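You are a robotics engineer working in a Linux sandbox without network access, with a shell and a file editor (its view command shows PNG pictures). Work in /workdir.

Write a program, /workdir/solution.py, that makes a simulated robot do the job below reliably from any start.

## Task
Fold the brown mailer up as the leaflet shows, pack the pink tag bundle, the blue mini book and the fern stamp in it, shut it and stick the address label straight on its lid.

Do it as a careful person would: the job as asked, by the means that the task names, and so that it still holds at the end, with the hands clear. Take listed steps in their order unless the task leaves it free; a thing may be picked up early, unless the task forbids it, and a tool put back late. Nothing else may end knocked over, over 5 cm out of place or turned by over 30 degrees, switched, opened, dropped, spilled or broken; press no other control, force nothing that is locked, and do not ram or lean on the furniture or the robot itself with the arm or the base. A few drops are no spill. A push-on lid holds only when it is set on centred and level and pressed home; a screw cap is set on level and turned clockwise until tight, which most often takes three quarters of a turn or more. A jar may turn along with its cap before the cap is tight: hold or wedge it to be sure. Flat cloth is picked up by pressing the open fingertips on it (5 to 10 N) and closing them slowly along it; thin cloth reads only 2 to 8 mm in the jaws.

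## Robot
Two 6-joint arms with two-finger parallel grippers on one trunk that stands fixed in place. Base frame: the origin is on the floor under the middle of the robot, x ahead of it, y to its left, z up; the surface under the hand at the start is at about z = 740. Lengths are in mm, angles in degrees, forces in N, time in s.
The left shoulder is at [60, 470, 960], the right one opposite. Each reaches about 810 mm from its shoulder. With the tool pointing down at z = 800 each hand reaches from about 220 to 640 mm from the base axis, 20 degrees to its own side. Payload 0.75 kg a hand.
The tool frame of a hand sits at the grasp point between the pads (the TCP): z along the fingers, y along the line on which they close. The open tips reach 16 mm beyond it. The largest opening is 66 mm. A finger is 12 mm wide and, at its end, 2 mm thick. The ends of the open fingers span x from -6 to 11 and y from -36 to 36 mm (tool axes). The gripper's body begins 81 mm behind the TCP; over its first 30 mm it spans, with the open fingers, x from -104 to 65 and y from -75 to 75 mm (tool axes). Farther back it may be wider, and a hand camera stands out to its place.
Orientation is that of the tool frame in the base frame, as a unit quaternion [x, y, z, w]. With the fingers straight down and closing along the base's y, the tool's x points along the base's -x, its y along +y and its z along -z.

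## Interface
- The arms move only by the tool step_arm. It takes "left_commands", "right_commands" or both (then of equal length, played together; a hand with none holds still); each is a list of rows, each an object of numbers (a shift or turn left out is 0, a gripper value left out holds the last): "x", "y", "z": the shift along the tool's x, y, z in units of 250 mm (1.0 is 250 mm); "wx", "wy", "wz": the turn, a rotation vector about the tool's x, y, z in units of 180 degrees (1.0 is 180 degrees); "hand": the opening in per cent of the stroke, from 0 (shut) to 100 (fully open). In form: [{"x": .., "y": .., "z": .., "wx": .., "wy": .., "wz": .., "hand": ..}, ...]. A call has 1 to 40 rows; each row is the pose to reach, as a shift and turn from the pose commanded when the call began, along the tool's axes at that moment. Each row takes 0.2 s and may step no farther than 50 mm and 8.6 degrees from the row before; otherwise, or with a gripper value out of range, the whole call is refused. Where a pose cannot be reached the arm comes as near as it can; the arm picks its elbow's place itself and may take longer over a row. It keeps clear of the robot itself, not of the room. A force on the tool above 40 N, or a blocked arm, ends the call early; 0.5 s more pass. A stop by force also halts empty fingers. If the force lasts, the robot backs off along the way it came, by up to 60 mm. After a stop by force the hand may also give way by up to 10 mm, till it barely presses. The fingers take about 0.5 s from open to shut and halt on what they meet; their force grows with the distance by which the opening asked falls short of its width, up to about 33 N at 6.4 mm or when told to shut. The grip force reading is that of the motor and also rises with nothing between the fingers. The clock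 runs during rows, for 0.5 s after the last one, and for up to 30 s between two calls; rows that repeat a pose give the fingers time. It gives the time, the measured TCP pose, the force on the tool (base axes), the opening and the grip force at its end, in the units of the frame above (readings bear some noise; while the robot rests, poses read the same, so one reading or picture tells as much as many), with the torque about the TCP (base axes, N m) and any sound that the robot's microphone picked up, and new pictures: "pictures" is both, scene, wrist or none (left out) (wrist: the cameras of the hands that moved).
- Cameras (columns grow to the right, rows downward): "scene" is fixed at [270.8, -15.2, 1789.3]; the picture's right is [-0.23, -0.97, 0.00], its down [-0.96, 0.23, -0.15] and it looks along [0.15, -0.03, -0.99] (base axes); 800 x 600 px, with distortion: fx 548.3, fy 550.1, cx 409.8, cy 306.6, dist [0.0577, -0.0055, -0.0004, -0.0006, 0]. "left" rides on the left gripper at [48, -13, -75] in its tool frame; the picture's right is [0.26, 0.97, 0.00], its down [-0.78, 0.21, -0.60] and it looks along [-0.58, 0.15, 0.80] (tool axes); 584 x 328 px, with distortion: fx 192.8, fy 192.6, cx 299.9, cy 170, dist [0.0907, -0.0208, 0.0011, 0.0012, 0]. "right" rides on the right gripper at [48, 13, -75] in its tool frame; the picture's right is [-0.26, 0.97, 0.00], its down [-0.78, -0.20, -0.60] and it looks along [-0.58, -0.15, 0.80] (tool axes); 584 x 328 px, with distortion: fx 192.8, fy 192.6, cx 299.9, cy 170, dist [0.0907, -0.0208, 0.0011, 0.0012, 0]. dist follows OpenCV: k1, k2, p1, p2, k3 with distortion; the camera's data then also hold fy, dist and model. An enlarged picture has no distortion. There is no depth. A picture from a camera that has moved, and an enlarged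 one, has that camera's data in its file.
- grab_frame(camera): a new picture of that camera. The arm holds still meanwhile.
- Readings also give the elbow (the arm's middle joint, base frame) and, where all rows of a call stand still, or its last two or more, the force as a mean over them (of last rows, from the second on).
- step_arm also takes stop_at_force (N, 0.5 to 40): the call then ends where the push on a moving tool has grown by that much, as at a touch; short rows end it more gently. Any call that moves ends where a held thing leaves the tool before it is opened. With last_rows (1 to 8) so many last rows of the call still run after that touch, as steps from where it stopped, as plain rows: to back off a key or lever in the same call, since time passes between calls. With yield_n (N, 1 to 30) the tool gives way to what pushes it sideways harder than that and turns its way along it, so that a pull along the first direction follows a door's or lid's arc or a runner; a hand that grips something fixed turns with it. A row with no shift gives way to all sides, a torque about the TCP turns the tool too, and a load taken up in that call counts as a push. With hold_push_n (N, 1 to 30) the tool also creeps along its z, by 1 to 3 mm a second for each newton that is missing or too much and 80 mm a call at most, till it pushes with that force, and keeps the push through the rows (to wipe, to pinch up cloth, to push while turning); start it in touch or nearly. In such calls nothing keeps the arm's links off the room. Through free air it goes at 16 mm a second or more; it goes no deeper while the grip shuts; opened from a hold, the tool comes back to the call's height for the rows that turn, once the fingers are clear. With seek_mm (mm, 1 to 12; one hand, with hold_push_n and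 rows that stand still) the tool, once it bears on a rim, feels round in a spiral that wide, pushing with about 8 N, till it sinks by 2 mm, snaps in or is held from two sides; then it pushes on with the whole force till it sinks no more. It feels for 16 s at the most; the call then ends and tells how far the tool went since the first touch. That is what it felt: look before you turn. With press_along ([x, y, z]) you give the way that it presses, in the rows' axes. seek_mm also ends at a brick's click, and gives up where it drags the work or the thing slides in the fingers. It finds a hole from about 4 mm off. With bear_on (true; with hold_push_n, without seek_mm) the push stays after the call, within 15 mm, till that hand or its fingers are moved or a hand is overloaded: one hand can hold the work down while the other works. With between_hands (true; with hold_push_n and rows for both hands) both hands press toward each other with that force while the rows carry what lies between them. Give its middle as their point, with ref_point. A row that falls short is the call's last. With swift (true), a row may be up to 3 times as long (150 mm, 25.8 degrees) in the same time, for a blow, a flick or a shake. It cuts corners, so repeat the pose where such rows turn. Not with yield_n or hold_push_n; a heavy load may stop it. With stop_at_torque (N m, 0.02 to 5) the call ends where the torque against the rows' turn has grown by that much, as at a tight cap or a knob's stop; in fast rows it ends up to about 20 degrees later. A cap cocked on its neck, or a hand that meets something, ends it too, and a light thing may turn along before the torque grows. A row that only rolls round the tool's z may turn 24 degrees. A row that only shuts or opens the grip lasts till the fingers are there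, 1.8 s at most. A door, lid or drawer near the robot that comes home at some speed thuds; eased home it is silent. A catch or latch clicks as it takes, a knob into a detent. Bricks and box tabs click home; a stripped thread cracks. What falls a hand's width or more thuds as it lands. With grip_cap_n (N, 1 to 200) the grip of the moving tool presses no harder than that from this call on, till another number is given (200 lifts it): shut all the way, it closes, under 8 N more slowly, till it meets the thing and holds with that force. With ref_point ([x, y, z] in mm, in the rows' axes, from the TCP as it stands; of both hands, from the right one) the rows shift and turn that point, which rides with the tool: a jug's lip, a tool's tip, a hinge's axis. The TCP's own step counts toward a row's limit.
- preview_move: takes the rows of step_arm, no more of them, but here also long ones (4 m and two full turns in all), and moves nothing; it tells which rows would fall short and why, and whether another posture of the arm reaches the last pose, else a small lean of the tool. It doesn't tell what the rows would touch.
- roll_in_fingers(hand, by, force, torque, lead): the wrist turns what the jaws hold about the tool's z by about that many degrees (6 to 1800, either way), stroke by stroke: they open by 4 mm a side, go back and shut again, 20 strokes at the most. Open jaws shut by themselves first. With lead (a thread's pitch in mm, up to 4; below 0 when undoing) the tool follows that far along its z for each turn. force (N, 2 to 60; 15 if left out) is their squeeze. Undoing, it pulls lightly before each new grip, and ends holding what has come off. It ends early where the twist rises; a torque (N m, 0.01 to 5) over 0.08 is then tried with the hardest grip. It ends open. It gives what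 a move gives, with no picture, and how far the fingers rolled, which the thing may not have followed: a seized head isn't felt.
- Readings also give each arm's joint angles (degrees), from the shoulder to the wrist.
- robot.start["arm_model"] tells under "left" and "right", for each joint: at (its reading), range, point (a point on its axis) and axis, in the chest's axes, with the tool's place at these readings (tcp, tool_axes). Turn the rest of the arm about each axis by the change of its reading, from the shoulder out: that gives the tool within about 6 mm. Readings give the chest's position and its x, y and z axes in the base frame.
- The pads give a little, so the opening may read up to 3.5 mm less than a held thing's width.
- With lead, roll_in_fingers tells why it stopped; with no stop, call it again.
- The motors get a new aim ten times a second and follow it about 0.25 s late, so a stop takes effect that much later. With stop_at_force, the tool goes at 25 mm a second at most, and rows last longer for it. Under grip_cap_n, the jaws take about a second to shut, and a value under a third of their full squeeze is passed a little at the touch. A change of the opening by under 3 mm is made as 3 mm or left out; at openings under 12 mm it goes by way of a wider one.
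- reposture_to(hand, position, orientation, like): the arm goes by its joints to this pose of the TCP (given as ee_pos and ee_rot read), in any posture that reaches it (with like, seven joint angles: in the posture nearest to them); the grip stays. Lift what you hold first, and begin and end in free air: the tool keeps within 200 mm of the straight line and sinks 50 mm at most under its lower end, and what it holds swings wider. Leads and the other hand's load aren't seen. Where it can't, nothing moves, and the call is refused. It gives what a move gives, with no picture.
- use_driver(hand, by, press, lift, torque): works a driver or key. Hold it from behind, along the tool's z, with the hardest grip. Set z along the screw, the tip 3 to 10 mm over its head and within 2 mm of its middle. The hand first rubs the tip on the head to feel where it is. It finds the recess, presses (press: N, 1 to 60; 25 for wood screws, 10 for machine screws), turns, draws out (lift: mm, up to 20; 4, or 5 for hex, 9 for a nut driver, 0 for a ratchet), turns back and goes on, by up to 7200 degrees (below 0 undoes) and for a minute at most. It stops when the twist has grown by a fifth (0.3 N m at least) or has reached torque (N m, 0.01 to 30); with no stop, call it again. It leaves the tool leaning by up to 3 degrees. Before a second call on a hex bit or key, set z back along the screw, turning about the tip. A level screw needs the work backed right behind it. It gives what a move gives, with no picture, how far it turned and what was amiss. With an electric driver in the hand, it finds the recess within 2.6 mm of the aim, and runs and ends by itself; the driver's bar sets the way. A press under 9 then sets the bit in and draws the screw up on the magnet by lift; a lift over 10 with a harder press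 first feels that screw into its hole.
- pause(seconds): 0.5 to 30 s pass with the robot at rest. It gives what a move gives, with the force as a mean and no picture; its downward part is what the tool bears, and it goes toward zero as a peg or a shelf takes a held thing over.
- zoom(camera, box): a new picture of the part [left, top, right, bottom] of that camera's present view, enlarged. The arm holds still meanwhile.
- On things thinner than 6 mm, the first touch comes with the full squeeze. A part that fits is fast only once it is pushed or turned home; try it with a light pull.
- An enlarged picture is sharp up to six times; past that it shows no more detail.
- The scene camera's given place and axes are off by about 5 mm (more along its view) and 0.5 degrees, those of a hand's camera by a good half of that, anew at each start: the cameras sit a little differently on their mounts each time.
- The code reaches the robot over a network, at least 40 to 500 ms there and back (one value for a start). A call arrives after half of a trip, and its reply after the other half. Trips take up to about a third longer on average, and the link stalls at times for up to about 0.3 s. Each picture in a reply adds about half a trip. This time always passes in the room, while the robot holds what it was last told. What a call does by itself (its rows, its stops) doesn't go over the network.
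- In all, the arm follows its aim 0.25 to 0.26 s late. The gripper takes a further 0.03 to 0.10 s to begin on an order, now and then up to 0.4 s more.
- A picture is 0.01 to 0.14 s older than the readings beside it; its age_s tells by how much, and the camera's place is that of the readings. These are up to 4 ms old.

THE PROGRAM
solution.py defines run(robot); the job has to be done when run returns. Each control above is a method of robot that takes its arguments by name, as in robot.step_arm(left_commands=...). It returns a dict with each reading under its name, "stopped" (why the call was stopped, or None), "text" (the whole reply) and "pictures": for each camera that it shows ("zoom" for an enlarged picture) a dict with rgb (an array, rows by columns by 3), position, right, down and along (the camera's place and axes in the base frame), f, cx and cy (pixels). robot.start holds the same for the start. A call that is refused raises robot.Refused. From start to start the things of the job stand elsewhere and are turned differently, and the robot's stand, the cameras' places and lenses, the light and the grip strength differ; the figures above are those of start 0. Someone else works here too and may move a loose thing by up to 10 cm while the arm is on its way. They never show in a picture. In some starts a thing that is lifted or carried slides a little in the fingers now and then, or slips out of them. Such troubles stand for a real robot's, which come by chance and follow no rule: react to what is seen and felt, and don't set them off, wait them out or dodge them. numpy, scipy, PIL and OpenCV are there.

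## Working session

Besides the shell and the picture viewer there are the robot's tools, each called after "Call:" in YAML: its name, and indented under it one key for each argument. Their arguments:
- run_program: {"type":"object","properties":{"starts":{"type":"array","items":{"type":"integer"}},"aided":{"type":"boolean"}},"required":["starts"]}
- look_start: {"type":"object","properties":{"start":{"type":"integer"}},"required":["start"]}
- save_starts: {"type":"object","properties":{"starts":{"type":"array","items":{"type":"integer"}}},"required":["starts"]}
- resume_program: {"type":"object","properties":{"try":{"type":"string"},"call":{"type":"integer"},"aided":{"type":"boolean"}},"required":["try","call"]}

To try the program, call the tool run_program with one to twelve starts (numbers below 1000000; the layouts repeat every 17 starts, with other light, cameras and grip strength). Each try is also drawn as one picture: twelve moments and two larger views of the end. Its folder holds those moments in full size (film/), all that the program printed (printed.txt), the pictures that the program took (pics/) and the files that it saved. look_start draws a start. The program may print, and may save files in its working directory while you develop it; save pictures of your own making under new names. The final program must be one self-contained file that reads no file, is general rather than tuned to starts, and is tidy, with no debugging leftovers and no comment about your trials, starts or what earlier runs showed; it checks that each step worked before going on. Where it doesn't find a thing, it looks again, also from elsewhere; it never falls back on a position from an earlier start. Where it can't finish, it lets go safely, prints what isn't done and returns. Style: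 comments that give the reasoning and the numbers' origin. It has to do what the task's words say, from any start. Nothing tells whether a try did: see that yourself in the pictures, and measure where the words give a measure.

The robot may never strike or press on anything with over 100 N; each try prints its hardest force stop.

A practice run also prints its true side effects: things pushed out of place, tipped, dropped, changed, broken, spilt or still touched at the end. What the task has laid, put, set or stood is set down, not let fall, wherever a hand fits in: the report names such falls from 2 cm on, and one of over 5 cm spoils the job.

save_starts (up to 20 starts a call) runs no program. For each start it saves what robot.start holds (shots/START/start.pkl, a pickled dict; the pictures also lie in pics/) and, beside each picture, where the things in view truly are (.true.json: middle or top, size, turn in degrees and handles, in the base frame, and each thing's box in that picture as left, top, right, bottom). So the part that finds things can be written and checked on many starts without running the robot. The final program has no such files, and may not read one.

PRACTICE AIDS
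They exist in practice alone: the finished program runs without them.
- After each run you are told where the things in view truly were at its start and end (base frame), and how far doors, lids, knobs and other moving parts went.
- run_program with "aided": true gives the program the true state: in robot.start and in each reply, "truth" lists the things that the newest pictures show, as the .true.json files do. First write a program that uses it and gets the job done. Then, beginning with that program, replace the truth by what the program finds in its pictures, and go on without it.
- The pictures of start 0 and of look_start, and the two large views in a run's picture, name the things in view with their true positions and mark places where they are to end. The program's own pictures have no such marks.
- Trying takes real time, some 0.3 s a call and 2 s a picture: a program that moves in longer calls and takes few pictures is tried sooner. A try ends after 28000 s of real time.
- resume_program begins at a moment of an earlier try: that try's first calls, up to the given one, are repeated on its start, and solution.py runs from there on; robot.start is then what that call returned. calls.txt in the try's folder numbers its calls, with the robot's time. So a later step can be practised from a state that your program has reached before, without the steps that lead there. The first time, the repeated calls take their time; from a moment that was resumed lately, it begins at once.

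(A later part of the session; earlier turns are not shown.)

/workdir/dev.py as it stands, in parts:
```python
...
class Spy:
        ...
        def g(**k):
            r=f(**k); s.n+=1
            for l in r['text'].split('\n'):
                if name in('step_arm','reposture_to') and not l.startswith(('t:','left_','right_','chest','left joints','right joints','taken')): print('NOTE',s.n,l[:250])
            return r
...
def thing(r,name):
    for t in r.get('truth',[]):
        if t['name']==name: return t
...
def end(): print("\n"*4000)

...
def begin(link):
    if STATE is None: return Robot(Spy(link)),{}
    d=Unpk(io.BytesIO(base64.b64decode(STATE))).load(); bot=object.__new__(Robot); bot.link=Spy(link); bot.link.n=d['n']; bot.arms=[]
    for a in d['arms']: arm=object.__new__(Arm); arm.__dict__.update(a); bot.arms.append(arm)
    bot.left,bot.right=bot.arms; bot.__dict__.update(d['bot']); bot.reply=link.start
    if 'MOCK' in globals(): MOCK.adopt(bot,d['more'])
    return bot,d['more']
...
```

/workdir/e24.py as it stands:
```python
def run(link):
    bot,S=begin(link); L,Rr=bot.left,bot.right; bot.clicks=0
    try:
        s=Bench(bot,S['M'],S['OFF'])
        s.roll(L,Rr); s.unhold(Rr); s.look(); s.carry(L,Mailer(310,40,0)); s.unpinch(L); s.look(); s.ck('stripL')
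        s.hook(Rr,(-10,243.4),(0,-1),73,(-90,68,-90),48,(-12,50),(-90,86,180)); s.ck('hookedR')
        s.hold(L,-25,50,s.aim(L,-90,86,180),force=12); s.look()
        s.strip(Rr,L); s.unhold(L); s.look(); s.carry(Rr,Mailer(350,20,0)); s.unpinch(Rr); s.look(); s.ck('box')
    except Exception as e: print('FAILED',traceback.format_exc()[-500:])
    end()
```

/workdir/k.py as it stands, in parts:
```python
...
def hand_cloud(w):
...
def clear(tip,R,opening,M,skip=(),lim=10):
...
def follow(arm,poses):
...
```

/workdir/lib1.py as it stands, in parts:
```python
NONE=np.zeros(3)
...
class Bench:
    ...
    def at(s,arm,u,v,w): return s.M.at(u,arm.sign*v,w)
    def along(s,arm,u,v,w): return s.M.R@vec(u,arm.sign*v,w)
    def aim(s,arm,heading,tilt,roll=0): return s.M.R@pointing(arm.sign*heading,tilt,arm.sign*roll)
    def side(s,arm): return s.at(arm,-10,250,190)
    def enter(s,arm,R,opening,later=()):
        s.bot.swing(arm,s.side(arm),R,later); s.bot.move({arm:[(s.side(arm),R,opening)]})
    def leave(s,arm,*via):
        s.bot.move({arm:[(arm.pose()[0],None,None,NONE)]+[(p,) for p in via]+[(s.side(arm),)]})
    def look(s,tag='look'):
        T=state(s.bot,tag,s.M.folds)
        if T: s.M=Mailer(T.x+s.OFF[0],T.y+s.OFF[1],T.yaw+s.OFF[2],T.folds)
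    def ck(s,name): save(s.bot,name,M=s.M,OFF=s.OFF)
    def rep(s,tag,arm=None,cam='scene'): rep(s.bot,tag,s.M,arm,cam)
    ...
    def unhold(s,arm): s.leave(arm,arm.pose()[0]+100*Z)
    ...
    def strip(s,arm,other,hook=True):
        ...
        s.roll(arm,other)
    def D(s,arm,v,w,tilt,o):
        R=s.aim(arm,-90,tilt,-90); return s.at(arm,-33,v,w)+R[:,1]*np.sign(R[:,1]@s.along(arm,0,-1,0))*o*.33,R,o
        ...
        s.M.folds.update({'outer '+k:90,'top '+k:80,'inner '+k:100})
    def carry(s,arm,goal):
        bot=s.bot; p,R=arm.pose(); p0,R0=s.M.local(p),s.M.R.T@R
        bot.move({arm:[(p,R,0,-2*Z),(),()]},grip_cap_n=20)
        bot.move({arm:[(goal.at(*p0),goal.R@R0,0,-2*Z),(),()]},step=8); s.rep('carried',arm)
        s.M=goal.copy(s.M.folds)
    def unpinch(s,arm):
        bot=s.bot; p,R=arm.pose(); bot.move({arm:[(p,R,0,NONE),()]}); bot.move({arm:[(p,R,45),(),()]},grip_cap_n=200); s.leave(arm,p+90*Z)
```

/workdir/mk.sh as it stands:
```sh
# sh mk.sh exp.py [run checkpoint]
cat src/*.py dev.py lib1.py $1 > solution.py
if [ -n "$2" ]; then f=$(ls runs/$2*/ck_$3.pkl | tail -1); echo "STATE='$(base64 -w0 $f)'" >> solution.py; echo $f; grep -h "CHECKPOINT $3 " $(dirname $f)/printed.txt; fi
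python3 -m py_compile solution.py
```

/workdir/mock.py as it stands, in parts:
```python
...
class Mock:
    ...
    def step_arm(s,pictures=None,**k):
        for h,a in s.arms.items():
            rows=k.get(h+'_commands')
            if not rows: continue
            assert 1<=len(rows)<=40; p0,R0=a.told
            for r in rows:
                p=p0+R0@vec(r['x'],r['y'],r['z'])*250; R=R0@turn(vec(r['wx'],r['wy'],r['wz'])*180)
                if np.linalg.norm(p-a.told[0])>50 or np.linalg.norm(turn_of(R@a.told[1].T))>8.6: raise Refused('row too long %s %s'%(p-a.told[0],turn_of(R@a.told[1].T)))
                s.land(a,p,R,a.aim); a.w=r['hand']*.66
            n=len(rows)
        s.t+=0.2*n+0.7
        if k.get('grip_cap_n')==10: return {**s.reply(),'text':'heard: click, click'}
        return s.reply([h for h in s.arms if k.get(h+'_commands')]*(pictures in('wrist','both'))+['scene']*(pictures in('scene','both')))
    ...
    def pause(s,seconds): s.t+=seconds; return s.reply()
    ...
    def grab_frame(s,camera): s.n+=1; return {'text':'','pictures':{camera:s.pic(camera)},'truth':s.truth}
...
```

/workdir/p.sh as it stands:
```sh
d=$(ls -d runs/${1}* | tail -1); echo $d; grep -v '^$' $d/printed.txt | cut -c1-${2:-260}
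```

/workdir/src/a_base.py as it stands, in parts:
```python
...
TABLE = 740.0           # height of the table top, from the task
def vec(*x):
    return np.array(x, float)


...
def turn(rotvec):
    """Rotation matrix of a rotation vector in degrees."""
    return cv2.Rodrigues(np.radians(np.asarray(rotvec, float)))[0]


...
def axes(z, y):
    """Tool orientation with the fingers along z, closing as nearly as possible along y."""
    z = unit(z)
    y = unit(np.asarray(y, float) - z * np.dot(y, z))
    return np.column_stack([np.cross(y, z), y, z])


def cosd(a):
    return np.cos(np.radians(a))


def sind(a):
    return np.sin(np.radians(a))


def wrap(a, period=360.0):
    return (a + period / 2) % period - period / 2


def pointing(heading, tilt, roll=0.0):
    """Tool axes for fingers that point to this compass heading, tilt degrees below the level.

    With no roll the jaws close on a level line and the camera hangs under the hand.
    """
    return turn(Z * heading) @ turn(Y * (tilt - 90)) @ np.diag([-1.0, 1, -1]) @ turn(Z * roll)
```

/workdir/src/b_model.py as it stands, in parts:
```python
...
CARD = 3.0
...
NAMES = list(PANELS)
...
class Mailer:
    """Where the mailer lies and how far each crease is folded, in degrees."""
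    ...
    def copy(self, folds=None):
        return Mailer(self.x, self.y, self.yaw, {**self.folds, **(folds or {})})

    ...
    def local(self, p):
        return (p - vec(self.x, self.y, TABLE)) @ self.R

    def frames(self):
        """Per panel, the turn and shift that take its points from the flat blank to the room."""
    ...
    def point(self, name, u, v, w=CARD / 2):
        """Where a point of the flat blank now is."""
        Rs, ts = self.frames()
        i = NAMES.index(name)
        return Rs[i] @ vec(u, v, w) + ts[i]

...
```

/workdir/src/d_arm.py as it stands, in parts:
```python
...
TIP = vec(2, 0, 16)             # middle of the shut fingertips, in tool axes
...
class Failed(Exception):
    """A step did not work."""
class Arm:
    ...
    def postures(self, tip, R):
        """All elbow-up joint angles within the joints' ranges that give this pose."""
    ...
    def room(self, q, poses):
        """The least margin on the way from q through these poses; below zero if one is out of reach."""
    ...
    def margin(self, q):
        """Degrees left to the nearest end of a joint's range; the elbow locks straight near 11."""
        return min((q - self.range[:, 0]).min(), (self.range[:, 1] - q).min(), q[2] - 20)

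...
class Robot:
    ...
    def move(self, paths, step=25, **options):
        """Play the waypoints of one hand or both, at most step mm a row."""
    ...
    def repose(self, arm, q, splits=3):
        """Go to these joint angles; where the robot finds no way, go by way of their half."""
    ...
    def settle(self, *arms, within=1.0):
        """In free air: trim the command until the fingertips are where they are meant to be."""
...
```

```bash
cd /workdir
cat k.py; cat > /tmp/a.py <<'E'
exec(open('k.py').read())
for arm,yc in ((L,-10),(Rr,45)):
  M=Mailer(310,yc,0); sg=arm.sign
  for roll in (-90,90):
    print(arm.side,'roll',roll)
    for (u,v,w,t) in ((-10,250,5,55),(-10,160,95,20),(-10,85,118,80),(-10,70,73,55),(-10,75,40,78),(-10,90,18,89)):
        R=pointing(-90*sg,t,roll*sg); print('  ',v,w,t,[q.round() for q in {tuple(q.round()):q for q in arm.postures(M.at(u,sg*v,w),R)}.values()])
E
python3 /tmp/a.py
```

```text
exec(open('t5.py').read().split("if __name__")[0])
np.set_printoptions(precision=0,suppress=True,linewidth=200)
st=pickle.load(open('shots/16/start.pkl','rb')); L,Rr=Arm('left',st),Arm('right',st)
def hand_cloud(w):
    P={}
    g=lambda *r:np.stack(np.meshgrid(*[np.linspace(a,b,max(2,int((b-a)/9)+1)) for a,b in r]),-1).reshape(-1,3)
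    P['rail']=g((-22,22),(-75,75),(-111,-81)); P['knob']=np.vstack([g((-104,-50),(-25,25),(-111,-81)),g((-50,0),(-12,12),(-111,-81))])
    P['cam']=g((22,65),(-35,35),(-111,-70)); P['base']=g((-35,35),(-38,38),(-230,-111))
    F=[]
    for sg in(1,-1):
        for d in range(24,98,6):
            e=min(d,62); F+=[(x,sg*(w/2+y),16-d) for x in np.linspace(-4-.21*e,8+.4*e,4) for y in(.087*d,min(23,2+.47*e))]
    P['finger']=np.array(F); return P
EDT={}
for i,n in enumerate(NAMES): EDT[n]=cv2.distanceTransform((FLAT!=i).astype(np.uint8),cv2.DIST_L2,5)/2
def clear(tip,R,opening,M,skip=(),lim=10):
    out={}; Rs,ts=M.frames()
    for part,P in hand_cloud(opening*.66).items():
        W=tip+(P-TIP)@R.T
        for i,n in enumerate(NAMES):
            if part=='finger' and n in skip: continue
            l=(W-ts[i])@Rs[i]; d=np.hypot(EDT[n][flat_cell(l[:,0],l[:,1])],np.maximum(0,abs(l[:,2]-1.5)-1.5)).min()
            if d<lim: out[part+'>'+n]=round(d)
        d=np.hypot(np.maximum(0,W[:,0]-185),np.maximum(0,W[:,2]-833)).min()
        if d<15: out[part+'>platform']=round(d)
    return out
def follow(arm,poses):
    res=[]
    for q in arm.postures(*poses[0][:2]):
        qs=[q]
        for p in poses[1:]:
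            q=arm.solve(p[0],p[1],q)
            if q is None: break
            qs.append(q)
        else:
            qs=np.array(qs); res.append('margin %.0f j5 %.0f..%.0f j4 %.0f..%.0f j6 %.0f..%.0f elbow %.0f'%(min(map(arm.margin,qs)),qs[:,4].min(),qs[:,4].max(),qs[:,3].min(),qs[:,3].max(),qs[:,5].min(),qs[:,5].max(),qs[:,2].min()))
    return res
_HC={}
def fast(tip,R,opening,fr,names,skip=()):
    """least clearance of the hand (fingers ignored for panels in skip) -> (value, what)"""
    if opening not in _HC:
        H=hand_cloud(opening*.66); _HC[opening]=(np.vstack(list(H.values()))-TIP,np.concatenate([[k]*len(v) for k,v in H.items()]))
    P,lab=_HC[opening]; W=tip+P@R.T; best=(99,'')
    for n in names:
        i=NAMES.index(n); l=(W-fr[1][i])@fr[0][i]; d=np.hypot(EDT[n][flat_cell(l[:,0],l[:,1])],np.maximum(0,abs(l[:,2]-1.5)-1.5))
        if n in skip: d=np.where(lab=='finger',d*4,d)
        j=d.argmin(); best=min(best,(d[j],lab[j]+'>'+n))
    d=np.hypot(np.maximum(0,W[:,0]-185),np.maximum(0,W[:,2]-833))-12; best=min(best,(d.min(),'platform'))
    d=W[:,2]-743; best=min(best,(d.min(),'table'))
    return best
left roll -90
   250 5 55 [array([ 24.,  24., 139.,  88.,  32., -60.]), array([ 24.,  24., 139., -92., -32., 120.])]
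   160 95 20 [array([ 26.,  28., 137., 110.,  64., -75.]), array([ 26.,  28., 138., -70., -64., 105.])]
   85 118 80 [array([56., 22., 96.,  7., 53., 52.]), array([  56.,   22.,   96., -173.,  -53., -128.])]
   70 73 55 [array([ 50.,  23., 114.,  59.,  26.,  -1.])]
   75 40 78 [array([56., 31., 99., 10., 40., 49.]), array([  56.,   31.,   99., -170.,  -40., -131.])]
   90 18 89 [array([58., 36., 94.,  1., 49., 57.])]
left roll 90
   250 5 55 [array([ 24.,  24., 140.,  90.,  32., 119.]), array([ 24.,  24., 140., -90., -32., -61.])]
   160 95 20 [array([ 26.,  27., 138., -69., -64., -76.]), array([ 26.,  27., 138., 111.,  64., 104.])]
   85 118 80 [array([  56.,   22.,   97.,    7.,   53., -127.]), array([  56.,   22.,   97., -173.,  -53.,   53.])]
   70 73 55 [array([  50.,   23.,  115., -121.,  -25.,   -1.])]
   75 40 78 [array([  57.,   31.,  100.,   10.,   40., -131.]), array([  57.,   31.,  100., -170.,  -40.,   49.])]
   90 18 89 [array([  58.,   36.,   94.,    1.,   49., -122.])]
right roll -90
   250 5 55 [array([ 30.,  25., 136.,  91.,  30., -55.]), array([ 30.,  25., 136., -89., -30., 125.])]
   160 95 20 [array([ 32.,  29., 134., 115.,  62., -73.]), array([ 32.,  29., 134., -65., -62., 107.])]
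   85 118 80 [array([58., 27., 88.,  6., 56., 55.]), array([  58.,   27.,   88., -174.,  -56., -125.])]
   70 73 55 [array([ 53.,  27., 108.,  53.,  26.,   8.]), array([  53.,   27.,  108., -127.,  -26., -172.])]
   75 40 78 [array([59., 35., 91.,  9., 43., 52.]), array([  58.,   35.,   91., -171.,  -43., -128.])]
   90 18 89 [array([60., 41., 85.,  1., 54., 60.])]
right roll 90
   250 5 55 [array([ 31.,  25., 136.,  92.,  30., 123.]), array([ 31.,  25., 136., -88., -30., -57.])]
   160 95 20 [array([ 33.,  28., 135., -64., -62., -74.]), array([ 33.,  28., 135., 116.,  62., 106.])]
   85 118 80 [array([  59.,   27.,   89.,    6.,   56., -124.]), array([  59.,   27.,   89., -174.,  -56.,   56.])]
   70 73 55 [array([  53.,   27.,  108.,   53.,   25., -172.]), array([  53.,   27.,  108., -127.,  -25.,    8.])]
   75 40 78 [array([  59.,   35.,   92.,    9.,   43., -127.]), array([  59.,   35.,   92., -171.,  -43.,   53.])]
   90 18 89 [array([  61.,   41.,   85.,    1.,   53., -120.])]
```

```bash
cd /workdir && python3 - <<'E'
s=open('lib1.py').read()
i=s.index("    def D(s,arm,v,w,tilt,o):"); j=s.index("    def carry(")
s=s[:i]+'''    def D(s,arm,v,w,tilt,o,finger=1):
        R=s.aim(arm,-90,tilt,-90); y=R[:,1]*np.sign(R[:,1]@s.along(arm,0,-1,0))
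        R=turn(y*20*np.sign(np.cross(y,R[:,2])@s.M.R[:,0]))@R
        return s.at(arm,0,v,w)+finger*y*o*.33,R,o
    def roll(s,arm,other):
        bot=s.bot; k='RL'[arm.sign>0]; D=lambda *a:s.D(arm,*a)
        U=lambda v,w,o=100:D(v,w,55,o,-1)
        bot.move({arm:[U(225,60,60),U(175,65,60)]})
        bot.move({arm:[U(150,70,70),U(125,88,90),U(100,98),U(82,100),U(70,98),U(45,90),D(96,45,62,100),D(96,30,70,92)]},step=8); s.rep('2b',arm,arm.side)
        s.unhold(other); s.look(); s.ck('rolled'+k)
        bot.clicks=0
        for attempt in range(4):
            bot.move({arm:[D(96,29,82,67),D(96,22,89,50)]},step=6); bot.settle(arm); s.rep('2c %.1f'%arm.width,arm,arm.side)
            bot.move({arm:[D(90,20,89-5*(attempt>0),0),(),(),(),(),()]},step=6,grip_cap_n=15 if attempt<2 else 30); s.rep('pinch %.1f'%arm.width,arm,arm.side)
            if arm.width<10.2 and not bot.clicks:
                p,R,_=D(90,20,89,0)
                for dz,f in ((0,8),(2,14),(4,20)):
                    bot.move({arm:[(p-dz*Z,R,0,-f*Z),(),()]},step=3,grip_cap_n=10); s.rep('down %.1f'%arm.width,arm,arm.side)
                    if bot.clicks: break
            if bot.clicks: break
            bot.move({arm:[(None,None,None,NONE),D(96,30,80,80),(),()]}); s.look('open')
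        else: raise Failed('tabs')
        s.M.folds.update({'outer '+k:90,'top '+k:80,'inner '+k:100})
'''+s[j:]
open('lib1.py','w').write(s)
s=open('e24.py').read()
s=s.replace("s.roll(L,Rr); s.unhold(Rr); s.look(); s.carry(L,Mailer(310,40,0))","s.roll(L,Rr); s.look(); s.carry(L,Mailer(325,40,0))").replace("s.strip(Rr,L); s.unhold(L);","s.strip(Rr,L);")
open('e24.py','w').write(s)
s=open('mock.py').read()
s=s.replace("k.get('grip_cap_n')==10","k.get('grip_cap_n')==15")
open('mock.py','w').write(s)
E
sh mk.sh e24.py 038 raised && python3 mock.py 16 | grep -v '@332' | grep -v '^$' | tail -14
cat > /tmp/a.py <<'E'
exec(open('k.py').read()); exec(open('lib1.py').read())
class B: pass
M=Mailer(310,-7,0,{'front':86,'back':86,'lid':-6}); s=Bench(B(),M,None)
for a in [(175,65,55,60,-1),(100,98,55,100,-1),(45,90,55,100,-1),(96,30,70,92),(96,29,82,67),(90,20,89,0),(90,12,89,0)]:
    p,R,o=s.D(L,*a); print(a,R[:,2].round(2)*100,clear(p,R,o,M,skip=('outer L','bottom'),lim=15))
E
python3 /tmp/a.py
```

```text
runs/038_start16/ck_raised.pkl
CHECKPOINT raised call 516
MOCK call 517 left singular [ 40.  -2. 146.  49.  12.   4.]
MOCK: joint jump left [ -0.   3.   3.  49.  -4. -48.]
MOCK: joint jump left [ -0.   4.   3.  45.   6. -45.]
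FAILED 70,70),U(125,88,90),U(100,98),U(82,100),U(70,98),U(45,90),D(96,45,62,100),D(96,30,70,92)]},step=8); s.rep('2b',arm,arm.side)
    ~~~~~~~~^^^^^^^^^^^^^^^^^^^^^^^^^^^^^^^^^^^^^^^^^^^^^^^^^^^^^^^^^^^^^^^^^^^^^^^^^^^^^^^^^^^^^^^^^^^^^^^^^^^^^^^^^^^^^^^
  File "solution.py", line 434, in move
    rows = self.plan(paths, step)
  File "solution.py", line 427, in plan
    raise Failed('the %s hand cannot reach %s' % (arm.side, np.round(goal[arm][0])))
Failed: the left hand cannot reach [296. 166. 797.]
start 16 t 3 calls 1
(175, 65, 55, 60, -1) [ 34. -54. -77.] {}
(100, 98, 55, 100, -1) [ 34. -54. -77.] {}
(45, 90, 55, 100, -1) [ 34. -54. -77.] {}
(96, 30, 70, 92) [ 34. -32. -88.] {'knob>wing L': 12, 'finger>front ear L': 14}
(96, 29, 82, 67) [ 34. -13. -93.] {'knob>lid': 14, 'knob>wing L': 13}
(90, 20, 89, 0) [ 34.  -2. -94.] {'knob>lid': 11, 'knob>wing L': 11, 'cam>front': 13, 'cam>front ear L': 14, 'finger>front': 12, 'finger>front ear L': 12}
(90, 12, 89, 0) [ 34.  -2. -94.] {'knob>lid': 10, 'knob>wing L': 10, 'cam>front': 5, 'cam>front ear L': 7, 'finger>front': 9, 'finger>front ear L': 10}
```

```bash
cd /workdir && python3 - <<'E'
s=open('lib1.py').read()
i=s.index("    def D(s,arm,v,w,tilt,o,finger=1):"); j=s.index("        s.unhold(other); s.look(); s.ck('rolled'+k)")
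s=s[:i]+'''    def D(s,arm,v,w,tilt,o,finger=1):
        R=s.aim(arm,-90,tilt,90); y=R[:,1]*np.sign(R[:,1]@s.along(arm,0,-1,0))
        return s.at(arm,-10,v,w)+finger*y*o*.33,R,o
    def path2b(s,arm):
        D=lambda *a:s.D(arm,*a); U=lambda v,w,t,o=100:D(v,w,t,o,-1)
        return [U(200,170,85,60),U(200,70,82,60),U(165,70,80,60),U(125,88,76,80),U(100,98,72),U(82,100,68),U(65,98,65),U(42,88,62),D(96,45,64,100),D(96,30,72,92)]
    def roll(s,arm,other):
        bot=s.bot; k='RL'[arm.sign>0]; D=lambda *a:s.D(arm,*a); P=s.path2b(arm)
        s.leave(arm); s.enter(arm,P[0][1],60,P); bot.move({arm:P[:2]}); bot.move({arm:P[2:]},step=8); s.rep('2b',arm,arm.side)
'''+s[j:]
open('lib1.py','w').write(s)
E
cat > /tmp/a.py <<'E'
exec(open('k.py').read()); exec(open('lib1.py').read())
class B: pass
for arm,x,y,yaw in ((L,310,-7,3),(L,330,-40,0),(L,330,30,-5),(L,330,30,5),(Rr,330,0,0),(Rr,330,60,0),(Rr,360,60,0)):
  M=Mailer(x,y,yaw,{'front':86,'back':86,'lid':-6}); s=Bench(B(),M,None)
  P=s.path2b(arm)+[s.D(arm,96,29,82,67),s.D(arm,90,20,89,0)]; print(arm.side,x,y,follow(arm,[(s.side(arm),P[0][1])]+P))
for p,R,o in P: print(clear(p,R,o,M,skip=('outer R','bottom'),lim=18))
E
python3 /tmp/a.py; sh mk.sh e24.py 038 raised && python3 mock.py 16 | grep -v '@332' | grep -v '^$' | tail -14
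```

```text
left 310 -7 ['margin 21 j5 26..63 j4 1..37 j6 -154..-119 elbow 95']
left 330 -40 ['margin 22 j5 31..65 j4 1..33 j6 -153..-122 elbow 83']
left 330 30 ['margin 2 j5 33..65 j4 1..41 j6 -173..-133 elbow 99']
left 330 30 ['margin 14 j5 25..63 j4 1..41 j6 -161..-121 elbow 101']
right 330 0 ['margin 13 j5 30..64 j4 1..38 j6 -162..-125 elbow 94']
right 330 60 ['margin 26 j5 32..65 j4 1..31 j6 -149..-121 elbow 78']
right 360 60 ['margin 23 j5 36..67 j4 1..30 j6 -151..-124 elbow 72']
{}
{}
{}
{}
{}
{}
{}
{'knob>front': 17, 'knob>front ear R': 18}
{'knob>front': 16, 'knob>front ear R': 17}
{'knob>front': 16, 'knob>front ear R': 17}
{'knob>front': 16, 'knob>front ear R': 17}
{'knob>front': 16, 'knob>front ear R': 17, 'cam>lid': 17, 'cam>wing R': 17}
runs/038_start16/ck_raised.pkl
CHECKPOINT raised call 516
MOCK call 523 hands near 27.0
CHECKPOINT rolledL call 526
NOTE 529 heard: click, click
CHECKPOINT stripL call 542
  hook [-0.1 -0.1 -0.1] [-0.1 -0.1 -0.1] [-0.2 -0.2 -0.1] [-0.2 -0.  -0.1]
CHECKPOINT hookedR call 559
MOCK call 576 hands near 28.0
CHECKPOINT raised call 584
MOCK call 589 hands near 27.0
CHECKPOINT rolledR call 594
NOTE 597 heard: click, click
CHECKPOINT box call 610
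start 16 t 130 calls 94
```

Call:
resume_program:
  try: "038_start16"
  call: 516
  aided: true

```text
start 16: the program ran to its end; ended at 1031 s after 156 calls; force stops 0; side effects: none; picture: runs/041_start16/film.png
truly, at the start (base frame, mm): brown mailer middle [332.0, -29.0, 741.0], turned -87.0 degrees; pink tag bundle middle [447.0, 401.0, 748.0], turned -108.0 degrees; brown mailer inside top [336.0, -29.0, 743.0], turned -87.0 degrees; blue mini book middle [540.0, 340.0, 748.0], turned 75.0 degrees; fern stamp middle [297.0, 290.0, 748.0], turned -36.0 degrees; address label middle [380.0, -379.0, 815.0], turned -65.0 degrees; brown mailer back wall middle [430.0, -23.0, 741.0], turned to -0.0 degrees (shut 90.0, open 0.0); brown mailer front wall middle [234.0, -35.0, 741.0], turned to 0.0 degrees (shut 90.0, open 0.0); brown mailer right outer wall middle [339.0, -159.0, 741.0], turned to 0.0 degrees (shut 90.0, open 0.0); brown mailer right back ear middle [435.0, -141.0, 741.0], turned to 0.0 degrees (shut 90.0, open 0.0); brown mailer right front ear middle [242.0, -152.0, 741.0], turned to -0.0 degrees (shut 90.0, open 0.0); brown mailer left outer wall middle [324.0, 101.0, 741.0], turned to 0.0 degrees (shut 90.0, open 0.0); brown mailer right wall top middle [342.0, -199.0, 741.0], turned to 0.0 degrees (shut 90.0, open 0.0); brown mailer left back ear middle [421.0, 94.0, 741.0], turned to 0.0 degrees (shut 90.0, open 0.0); brown mailer left front ear middle [228.0, 83.0, 741.0], turned to -0.0 degrees (shut 90.0, open 0.0); brown mailer lid middle [526.0, -18.0, 741.0], turned to -0.0 degrees (shut 90.0, open 0.0)
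truly, at the end (base frame, mm): brown mailer middle [356.0, 14.0, 741.0], turned -90.0 degrees; pink tag bundle middle [447.0, 401.0, 748.0], turned -108.0 degrees; brown mailer inside top [360.0, 14.0, 743.0], turned -90.0 degrees; blue mini book middle [540.0, 340.0, 748.0], turned 75.0 degrees; fern stamp middle [297.0, 290.0, 748.0], turned -36.0 degrees; address label middle [380.0, -379.0, 815.0], turned -65.0 degrees; brown mailer right lid wing middle [425.0, -95.0, 874.0], turned to -0.6 degrees (shut 90.0, open 0.0); brown mailer left lid wing middle [426.0, 123.0, 874.0], turned to 0.0 degrees (shut 90.0, open 0.0); brown mailer right wall top middle [355.0, -76.0, 815.0], turned to 80.6 degrees (shut 90.0, open 0.0); label feeder middle [414.0, -363.0, 777.0], turned -65.0 degrees; brown mailer left wall top middle [356.0, 104.0, 815.0], turned to 80.2 degrees (shut 90.0, open 0.0); brown mailer right outer wall middle [355.0, -79.0, 778.0], turned to 89.7 degrees (shut 90.0, open 0.0); brown mailer right inner wall middle [355.0, -72.0, 780.0], turned to 98.8 degrees (shut 90.0, open 0.0); brown mailer left outer wall middle [356.0, 108.0, 778.0], turned to 89.7 degrees (shut 90.0, open 0.0); brown mailer left front ear middle [322.0, 104.0, 777.0], turned to 89.6 degrees (shut 90.0, open 0.0); brown mailer left inner wall middle [356.0, 101.0, 780.0], turned to 99.1 degrees (shut 90.0, open 0.0)
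truly, parts that move: brown mailer back wall turns from 90 (shut) to 0 (open) degrees: -0 at the start, -0 to 88.9 on the way, 88.9 at the end; brown mailer front wall turns from 90 (shut) to 0 (open) degrees: 0 at the start, 0 to 89 on the way, 89 at the end; brown mailer right outer wall turns from 90 (shut) to 0 (open) degrees: 0 at the start, 0 to 90.3 on the way, 89.7 at the end; brown mailer right back ear turns from 90 (shut) to 0 (open) degrees: 0 at the start, 0 to 89.9 on the way, 89.5 at the end; brown mailer right front ear turns from 90 (shut) to 0 (open) degrees: -0 at the start, -0 to 89.9 on the way, 89.5 at the end; brown mailer left outer wall turns from 90 (shut) to 0 (open) degrees: 0 at the start, 0 to 90.3 on the way, 89.7 at the end; brown mailer right wall top turns from 90 (shut) to 0 (open) degrees: 0 at the start, -1.1 to 98.3 on the way, 80.6 at the end; brown mailer left back ear turns from 90 (shut) to 0 (open) degrees: 0 at the start, 0 to 89.9 on the way, 89.5 at the end
```

```bash
cd /workdir && sh p.sh 041 260 | sed -E 's/(front|back)ear[LR]=[89][0-9] //g; s/ \? \[.*//'
```

```text
runs/041_start16
522 2b  tip [-9. 66. 41.] err [ 1.4 -0.8  1.9] F [-2.  4.  3.] back=85 front=85 innerL=45 outerL=90 topL=74 @310,-7,741 y3 t0
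526 look front=85 back=85 lid=-6 outerL=90 topL=74 innerL=45 outerR=-4 topR=12 @310,-7 y3
CHECKPOINT rolledL call 526
529 2c 33.0  tip [-10.  79.  23.] err [-0.3 -0.7  0.5] F [-2.  4.  3.] back=85 front=85 innerL=60 lid=-6 outerL=89 topL=95 @308,-6,741 y3 t0
531 pinch 23.3  tip [-10.  91.  20.] err [0.4 0.9 0.2] F [ 3. -5. -2.] back=86 front=85 innerL=75 lid=-6 outerL=89 topL=90 @309,2,742 y3 t0
535 open front=85 back=85 lid=-6 outerL=87 topL=79 innerL=56 @310,-4 y3
537 2c 33.0  tip [-10.  80.  22.] err [-0.1  0.4 -0.4] F [-2.  5.  3.] back=85 front=85 innerL=67 lid=-6 outerL=89 topL=89 @311,-2,741 y3 t0
539 pinch 20.7  tip [-11.  91.  19.] err [-0.8  1.2 -0.9] F [ 3. -5.  0.] back=85 front=85 innerL=85 lid=-6 outerL=89 topL=83 @311,4,742 y3 t0
543 open front=85 back=85 lid=-6 outerL=87 topL=73 innerL=61 @311,-3 y3
548 2c 32.8  tip [-11.  80.  22.] err [-1.1  0.8 -0. ] F [ 1. -0.  2.] back=85 front=85 innerL=73 lid=-6 outerL=89 topL=84 @312,0,742 y3 t0
550 pinch 8.4  tip [-8. 91. 21.] err [2.1 1.2 1.4] F [ 3. -4. -3.] back=85 front=85 innerL=106 lid=-6 outerL=90 topL=75 @316,-2,749 y3 t5
552 down 8.8  tip [-8. 92. 20.] err [2.2 2.  0.2] F [-3.  8. 13.] back=85 front=85 innerL=101 lid=-6 outerL=90 topL=79 @316,0,742 y4 t0
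NOTE 553 heard: click, click
554 down 9.0  tip [-8. 91. 15.] err [ 1.8  1.1 -2.9] F [ 0. -0. 13.] back=87 front=88 innerL=100 lid=-6 outerL=90 topL=80 @316,0,742 y3 t0
557 look front=88 back=88 lid=-6 outerL=90 topL=80 innerL=100 @316,0 y3
560 carried  tip [  7. 125.  14.] err [-0.3  0.6 -0.9] F [ 2. -5.  0.] back=88 front=88 innerL=100 lid=-6 outerL=90 topL=80 @328,36,742 y-1 t0
566 look front=89 back=87 lid=-5 outerL=90 topL=80 innerL=99 @328,36 y-1
CHECKPOINT stripL call 566
  hook [-1.6 -2.4 -0.5] [-1.6 -2.3 -0.4] [-1.2 -3.5  0.3] [-1.3 -3.9 -0.3]
583 hooked  back=88 front=88 innerL=99 innerR=36 outerL=90 topL=80 topR=12 @325,29,741 y0 t0
589 look front=89 back=88 lid=-6 outerL=90 topL=80 innerL=99 innerR=13 @325,29 y0
CHECKPOINT hookedR call 589
597 look front=88 back=88 lid=-5 outerL=90 topL=80 innerL=99 @325,29 y0
605 under  tip [ -33. -171.   55.] err [ 0.3 -1.9  0.3] F [ 0. -1. -5.] back=88 front=88 innerL=99 innerR=26 outerL=90 outerR=10 topL=80 topR=8 @325,29,741 y0 t0
607 gripped 2.0  tip [ -36. -189.   39.] err [-2.8  5.7  2.5] F [2. 6. 2.] back=88 front=88 innerL=99 innerR=32 outerL=90 outerR=11 topL=80 topR=10 @325,28,741 y-1 t0
609 raised  tip [ -36. -155.   93.] err [-3.1  0.8 -2.8] F [-2. -2. -3.] back=88 front=88 innerL=99 innerR=26 outerL=90 outerR=43 topL=80 topR=7 @324,27,745 y-1 t2
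611 raised  tip [-34. -88. 113.] err [-1.  -5.9 -4.6] F [-4. -9. -4.] front=88 innerL=99 innerR=14 outerL=90 outerR=88 topL=80 @325,28,744 y-1 t2
618 curled front=88 back=88 outerL=90 topL=80 innerL=99 outerR=47 innerR=16 @325,29 y-1
CHECKPOINT raised call 618
624 2b  tip [ -9. -67.  41.] err [1.5 0.4 1.8] F [-3. -5.  2.] front=88 innerL=99 innerR=36 outerL=90 outerR=90 topL=80 topR=82 @325,29,741 y-1 t0
628 look front=88 back=88 lid=-6 outerL=90 topL=80 innerL=99 outerR=90 topR=85 innerR=34 @325,30 y-1
CHECKPOINT rolledR call 628
631 2c 33.0  tip [-10. -79.  22.] err [-0.5  0.  -0.7] F [0. 1. 3.] back=88 front=88 innerL=99 innerR=58 lid=-6 outerL=90 outerR=89 topR=98 @323,28,741 y0 t0
633 pinch 24.6  tip [ -9. -90.  20.] err [ 1.5 -0.1 -0.3] F [ 4.  7. -0.] back=88 front=88 innerL=99 innerR=71 lid=-6 outerL=90 outerR=89 topR=93 @325,22,742 y0 t0
637 open front=88 back=88 lid=-6 outerL=90 topL=80 innerL=99 outerR=87 topR=82 innerR=52 @325,29 y-1
641 2c 31.7  tip [-10. -80.  22.] err [-0.5 -0.6  0.1] F [ 5.  7. -4.] back=88 front=88 innerL=99 innerR=62 lid=-6 outerL=90 outerR=89 topR=95 @326,28,742 y-1 t0
643 pinch 20.5  tip [-11. -90.  22.] err [-0.9  0.3  2. ] F [ 4.  6. -0.] back=88 front=88 innerL=99 innerR=82 lid=-5 outerL=90 outerR=89 topR=85 @325,24,742 y-1 t0
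647 open front=88 back=88 lid=-5 outerL=90 topL=80 innerL=99 outerR=87 topR=76 innerR=58 @325,29 y-1
652 2c 33.0  tip [ -9. -81.  23.] err [ 1.  -1.5  0.5] F [ 5.  7. -4.] back=88 front=88 innerL=99 innerR=69 lid=-5 outerL=90 outerR=89 topR=87 @327,27,742 y0 t0
654 pinch 8.4  tip [ -8. -92.  23.] err [ 2.3 -1.6  3.5] F [ 2.  3. -0.] back=88 front=88 innerL=99 innerR=104 lid=-5 outerL=90 outerR=90 topR=76 @329,28,750 y-1 t5
656 down 8.4  tip [ -7. -92.  23.] err [ 2.9 -1.5  2.7] F [-3. -6. 13.] back=88 front=88 innerL=99 innerR=103 lid=-5 outerL=90 outerR=90 topR=77 @330,27,742 y-1 t0
658 down 8.4  tip [ -6. -92.  23.] err [ 3.6 -1.6  4.7] F [ -6. -10.  25.] back=88 front=88 innerL=99 innerR=102 lid=-5 outerL=90 outerR=90 topR=78 @330,27,741 y-1 t0
NOTE 659 heard: click, click
660 down 8.4  tip [ -7. -91.  22.] err [ 3.5 -0.7  6.3] F [ -7. -12.  30.] back=88 front=88 innerL=99 innerR=100 lid=-5 outerL=90 outerR=90 topR=80 @330,27,741 y-1 t0
663 look front=89 back=89 lid=-5 outerL=90 topL=81 innerL=99 outerR=90 topR=80 innerR=100 @330,27 y-1
666 carried  tip [  13. -101.   22.] err [ 1.7 -1.  -0.4] F [-5. -5.  2.] back=89 front=89 innerL=99 innerR=100 lid=-5 outerL=90 outerR=90 topR=80 @354,16,741 y0 t0
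672 look front=91 back=87 outerL=90 topL=80 innerL=99 outerR=90 topR=81 innerR=99 @356,14 y0
CHECKPOINT box call 672
```

```bash
cd /workdir
cat t5.py | head -30; cat > /tmp/a.py <<'E'
exec(open('k.py').read())
import json
for k in range(17):
    T=json.load(open(f'shots/{k}/pics/000_scene.true.json'))
    if isinstance(T,dict): T=[v for v in T.values() if isinstance(v,list)][0]
    t=[t for t in T if t['name']=='address label'][0]; h=wrap(t['yaw']+90); c=vec(*t['centre']); d=vec(cosd(h),sind(h),0)
    out=[]
    for tau in (12,25):
      for off in (-30,0,30,60):
        best=-99
        for roll in (90,-90):
            R=pointing(h+off,tau,roll); p=c-31*d
            W=p+(np.vstack(list(hand_cloud(20).values()))-TIP)@R.T
            pl=np.hypot(np.maximum(0,W[:,0]-185),np.maximum(0,W[:,2]-833)).min()
            for q in Rr.postures(p,R): best=max(best,min(Rr.margin(q),abs(q[4])-10,pl-15))
        out.append('%4.0f'%best)
    print(k,c,round(h),' '.join(out))
print(Rr.range); print(t)
E
python3 /tmp/a.py
```

```text
import glob,pickle,json,sys,time
exec(''.join(open(f).read() for f in sorted(glob.glob('src/*.py'))))
from util import grid
def layout(k):
    T=json.load(open(f'shots/{k}/pics/000_scene.true.json'))
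    if isinstance(T,dict): T=[v for v in T.values() if isinstance(v,list)][0]
    for c in('left','right'):
        U=json.load(open(f'shots/{k}/pics/000_{c}.true.json'))
        if isinstance(U,dict): U=[v for v in U.values() if isinstance(v,list)][0]
        T+=U
    return {t['name']:t for t in T}
if __name__=='__main__':
  ims=[]
  for k in range(17):
    T=layout(k); im=np.full((330,480,3),255,np.uint8); P=lambda p:np.int32([[(480-q[1])/2,(780-q[0])/2] for q in p])
    m=T['brown mailer']; M=Mailer(*m['centre'][:2],m['yaw']+90)
    for n,p in PANELS.items(): cv2.polylines(im,[P([M.at(u,v,0) for u,v in p[3]])],True,(60,100,150))
    for n,c in (('pink tag bundle',(200,0,255)),('blue mini book',(255,0,0)),('fern stamp',(0,130,0)),('address label',(0,0,0))):
        if n not in T: print(k,'no',n); continue
        t=T[n]; R=turn(Z*t['yaw']); sz=t['size']; c0=vec(*t['centre'])
        cv2.polylines(im,[P([c0+R@vec(a*sz[0]/2,b*sz[1]/2,0) for a,b in((1,1),(1,-1),(-1,-1),(-1,1))])],True,c,2)
        if n=='address label': cv2.polylines(im,[P([c0+R@vec(a*60,38+b*60,0) for a,b in((1,1),(1,-1),(-1,-1),(-1,1))])],True,c,2)
    cv2.line(im,(0,297),(480,297),(0,0,0)); cv2.putText(im,str(k),(5,20),0,.7,(0,0,0)); cv2.rectangle(im,(0,0),(479,329),(150,150,150)); ims.append(im)
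  grid(ims,5,'view/g.png',0.75)
0 [ 495. -374.  815.] 19   15   20   31   25   36   31   41   33
1 [ 422. -306.  815.] -8  -15  -15  -15   12   28   17   19   29
2 [ 378. -333.  815.] -19  -15  -15  -15  -15   16   -1   -1    9
3 [ 434. -364.  815.] -10   -8  -15  -15   18   36   22   20   31
4 [ 362. -446.  815.] -22  -15  -15  -99  -15    4  -10  -15   -7
5 [ 403. -382.  815.] 30  -15  -15   23   28   11   15   35   37
6 [ 463. -277.  815.] -28   17    1  -14    7   24   35   36   33
7 [ 494. -429.  815.] 37   19   32   26   16   30   41   34   24
8 [ 412. -326.  815.] 9  -15  -15  -15   32   14   12   21   38
9 [ 424. -454.  815.] 30  -15  -15   31   24   16   25   41   32
10 [ 474. -335.  815.] 29   -2   14   31   24   32   30   41   32
11 [ 415. -287.  815.] -3  -15  -15  -15   21   21   15   17   31
12 [ 360. -397.  815.] 3  -15  -15  -15  -13  -11  -15  -11   14
13 [ 408. -386.  815.] 17  -15  -15  -15   30   11   12   27   40
14 [ 356. -355.  815.] -1  -15  -15  -15  -15  -11  -15  -13    5
15 [ 467. -340.  815.] -11   27  -14   -9   32   36   36   28   37
16 [ 380. -379.  815.] 25  -15  -15  -15   30    0    2   26   40
[[-175.  175.]
 [-104.   70.]
 [   2.  178.]
 [-175.  175.]
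 [-105.  126.]
 [-175.  175.]]
{'name': 'address label', 'centre': [380.0, -379.0, 815.0], 'size': [60.0, 90.0, 0.0], 'yaw': -65.0, 'tilt': 0, 'foot_top_z': [814.0, 816.0], 'box': [519, 168, 560, 198]}
```

```bash
cd /workdir && python3 - <<'E'
import cv2,numpy as np
a=cv2.imread('runs/037_start16/pics/595_right.png')[30:190,100:340]
b=cv2.imread('runs/037_start16/pics/593_scene.png')[130:210,480:600]
cv2.imwrite('view/g.png',np.hstack([cv2.resize(a,(720,480),interpolation=cv2.INTER_CUBIC),cv2.resize(b,(720,480),interpolation=cv2.INTER_CUBIC)]))
E
```

```text
(no output)
```

View /workdir/view/g.png

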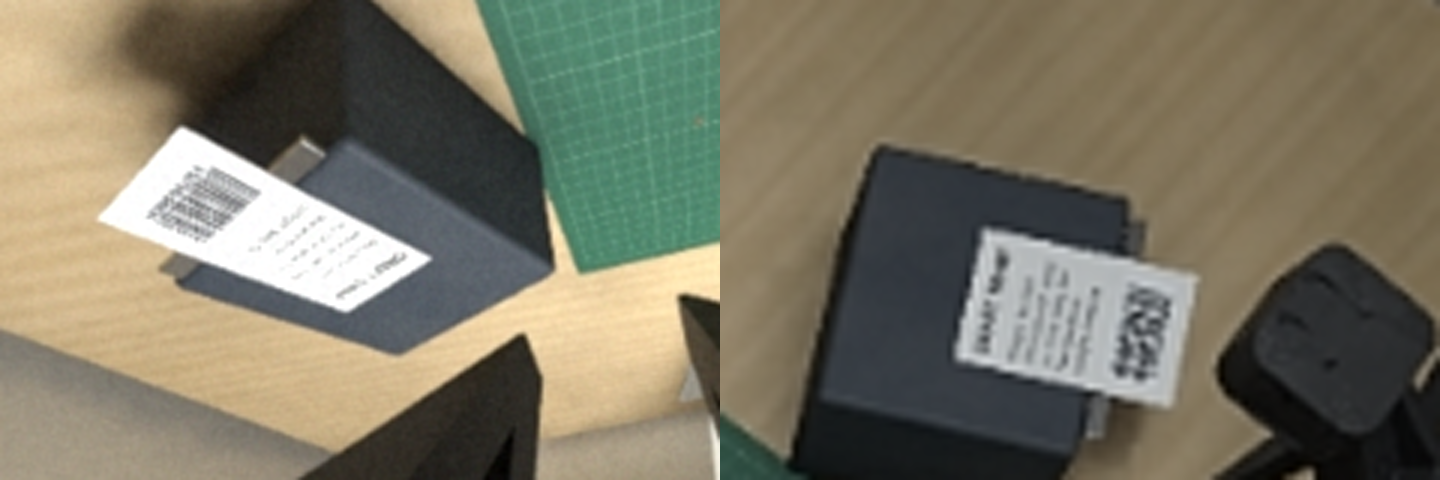

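```bash
cd /workdir && cat >> lib1.py <<'E'
    def shift(s,arm,goal):
        bot=s.bot; P=[s.D(arm,90,w,89,o,0) for w,o in ((150,45),(45,45),(45,0))]
        s.enter(arm,P[0][1],45,P); bot.move({arm:P[:2]}); bot.settle(arm); bot.move({arm:[P[2],(),(),()]},grip_cap_n=20)
        s.carry(arm,goal); s.unpinch(arm); s.look()
    def pack(s,arm,t,level):
        bot=s.bot; c=vec(*t['centre']); size=t['size']; long=t['yaw']+(90 if size[1]>size[0] else 0); width=min(size[:2])
        def H(knob): return pointing(knob+180,82,180)
        put=H(s.M.yaw+180); top=CARD+level
        way=[(s.M.at(4,200,190),put),(s.M.at(4,0,130),put),(s.M.at(4,0,top+5),put)]
        g=vec(c[0],c[1],TABLE+5); best=None
        for knob in (long,long+180):
            for q in arm.postures(g+150*Z,H(knob)):
                r=min(arm.room(q,[(g,H(knob)),(g+150*Z,H(knob))]+way),25)-abs(q[3])/20
                if best is None or r>best[0]: best=r,q,H(knob)
        r,q,R=best; print('room',r,q); bot.repose(arm,q)
        bot.move({arm:[(g+150*Z,R,100),(g+30*Z,)]}); bot.settle(arm); bot.move({arm:[(g,)]},step=8); bot.settle(arm); s.rep('at item',arm,arm.side)
        bot.move({arm:[(g,R,0),(),(),(),()]},grip_cap_n=8); s.rep('gripped %.1f'%arm.width,arm,arm.side)
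        bot.move({arm:[(g+150*Z,)]+way[:2]},step=20); bot.settle(arm); s.rep('over %.1f'%arm.width,arm,arm.side)
        bot.move({arm:[(way[2][0]+8*Z,)]},step=12); bot.settle(arm); bot.move({arm:[way[2],(None,None,None,-2*Z),()]},step=4); s.rep('down',arm,arm.side)
        bot.move({arm:[(None,None,min(100,(width+10)/.66),NONE),(),()]},grip_cap_n=200); bot.move({arm:way[1::-1]})
        u=thing(bot.link.grab_frame(camera='scene'),t['name']); print('  packed',u and (s.M.local(vec(*u['centre'])),u['yaw'],u['tilt']))
    def flap(s,arm,top=155,dwell=10):
        bot=s.bot; i=NAMES.index('flap'); l0=s.M.folds['lid']; sg=arm.sign
        def G(a,o=0,back=0,t=15):
            Rs,ts=s.M.copy({'flap':a}).frames(); z=vec(-sind(t),-sg*cosd(t),0); y=Z*G.flip
            return Rs[i]@(vec(255+45,sg*62,1.5)-back*z)+ts[i],Rs[i]@axes(z,y),o
        a0=s.M.folds['flap']; best=None
        for G.flip in (1,-1):
            P=[G(a0,60,90)]+[G(a) for a in (a0,50,100,top)]
            for q in arm.postures(*P[0][:2]):
                r=min(arm.room(q,P),25)-abs(q[3])/100+(q[4]>0)
                if best is None or r>best[0]: best=r,q,G.flip
        r,q,G.flip=best; print('room',r,q); bot.repose(arm,q)
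        bot.move({arm:[G(a0,60,90),G(a0,60,30),G(a0,60)]}); bot.settle(arm); bot.move({arm:[G(a0,o) for o in (40,20,0,0,0)]}); s.rep('flap gripped %.1f'%arm.width,arm,arm.side)
        bot.move({arm:[G(a) for a in np.linspace(a0+10,top,15)]},step=12); bot.settle(arm); bot.link.pause(seconds=dwell); s.look('flap bent')
        bot.move({arm:[G(a) for a in np.linspace(top-10,95,6)]},step=12); bot.move({arm:[G(95,40),(),()]}); bot.move({arm:[G(95,40,90)]})
        s.M.folds['flap']=94; s.look('flap')
    def wing(s,arm,dwell=3):
        bot=s.bot; n='wing '+'RL'[arm.sign>0]; i=NAMES.index('lid'); Rs,ts=s.M.frames(); sg=arm.sign
        R=Rs[i]@axes(vec(-sind(25),-sg*cosd(25),0),Z*sg)
        if R[2,0]>0: R=R@turn(180*Z)
        def P(a,r,o=100,out=0): return Rs[i]@vec(200,sg*(81.7+r*cosd(a)+out),1.5+r*sind(a)-.33*o)+ts[i],R,o
        path=[P(a,np.interp(a,[0,90,140],[52,52,45])) for a in range(-15,141,15)]
        s.enter(arm,R,100,path); bot.move({arm:[P(-15,52,out=70),path[0]]}); bot.settle(arm)
        bot.move({arm:path[:5]},step=10); s.look('45'); bot.move({arm:path[5:]},step=10); s.look('135')
        shut=Rs[i]@vec(200,sg*42,4.5)+ts[i]
        bot.move({arm:[(shut,R,30),(shut,R,0),(),()]},step=6,grip_cap_n=6); bot.link.pause(seconds=dwell); s.rep('pinched %.1f'%arm.width,arm,arm.side)
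        bot.move({arm:[(shut,R,30),()]},grip_cap_n=200); bot.move({arm:[P(135,48),P(110,50),P(90,52),P(90,52,out=70)]},step=12); s.leave(arm)
        s.M.folds[n]=95; s.look(n)
    def shut(s):
        bot=s.bot; L,Rr=bot.arms; l0=s.M.folds['lid']
        def A(a,off=0,r=95): return s.M.copy({'lid':a}).point('lid',134.5+r,35,-off),s.aim(L,np.interp(a,[0,60],[-118,-90]),np.interp(a,[0,60],[30,55])),0
        def B(a,f,off=0): return s.M.copy({'lid':a,'flap':f}).point('flap',255+35,-30,-off),s.aim(Rr,-55,18),0
        s.enter(L,A(l0)[1],0,[A(l0),A(50),A(90)]); p,R,_=A(l0,22)
        bot.move({L:[(p-110*R[:,2]+40*X,),(p,)]}); bot.move({L:[A(a,2) for a in np.linspace(l0,20,4)]},step=8); s.look('20')
        bot.move({L:[A(a,2) for a in np.linspace(25,50,6)]},step=8); s.look('50')
        f0=s.M.folds['flap']; s.enter(Rr,B(50,f0)[1],0,[B(50,f0),B(66,116)])
        bot.move({Rr:[(B(50,f0,25)[0]-70*B(50,f0)[1][:,2],),B(50,f0,25)]}); bot.settle(Rr)
        bot.move({Rr:[B(50,f0,3),B(50,108,3),B(50,118,3)]},step=6); s.look('tucked')
        bot.move({L:[A(a,2) for a in (55,60,66)],Rr:[B(a,117,3) for a in (55,60,66)]},step=6); s.look('66')
        p,R,_=B(66,117,25); bot.move({Rr:[(p+5*Z,)]},step=8); s.leave(Rr,p-70*R[:,2]); s.look('66 free')
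        bot.move({L:[A(a,2,r) for a,r in ((72,98),(80,102),(88,105))]},step=5); s.look('88')
        for f in (3,8,15):
            bot.move({L:[(*A(90,2,105),-f*Z),(),()]},step=3); s.rep('press %d'%f,L,'left')
        p,R,_=A(90,2,105); bot.move({L:[(p,R,0,NONE),(p+90*Z,)]}); s.leave(L); s.M.folds['lid']=90; s.look('shut')
E
cat > e25.py <<'E'
def run(link):
    bot,S=begin(link); L,Rr=bot.left,bot.right; bot.clicks=0
    try:
        s=Bench(bot,S['M'],S['OFF'])
        s.shift(L,Mailer(395,35,0)); bot.move({L:[(vec(300,520,1000),)]}); level=0
        r=bot.link.grab_frame(camera='scene'); T={t['name']:t for t in r['truth']}
        T.setdefault('fern stamp',dict(name='fern stamp',centre=[297,290,748],yaw=-36,size=[60,40,17]))
        for n in ('pink tag bundle','blue mini book','fern stamp'):
            print(T[n]); s.pack(L,T[n],level); level+=T[n]['size'][2]
        s.look(); s.ck('packed')
        s.flap(L); s.ck('flap'); s.wing(L); s.wing(Rr); s.ck('wings'); s.shut(); s.ck('shut')
    except Exception as e: print('FAILED',traceback.format_exc()[-500:])
    end()
E
sh mk.sh e24.py >/dev/null; sh mk.sh e25.py 041 box && python3 mock.py 16 | grep -v '@332' | grep -v '^$' | cut -c1-220 | tail -24
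```

```text
runs/041_start16/ck_box.pkl
CHECKPOINT box call 672
FAILED Traceback (most recent call last):
  File "solution.py", line 1032, in run
    s.shift(L,Mailer(395,35,0)); bot.move({L:[(vec(300,520,1000),)]}); level=0
                                 ~~~~~~~~^^^^^^^^^^^^^^^^^^^^^^^^^^^^
  File "solution.py", line 434, in move
    rows = self.plan(paths, step)
  File "solution.py", line 427, in plan
    raise Failed('the %s hand cannot reach %s' % (arm.side, np.round(goal[arm][0])))
Failed: the left hand cannot reach [ 300.  520. 1000.]
start 16 t 17 calls 13
```

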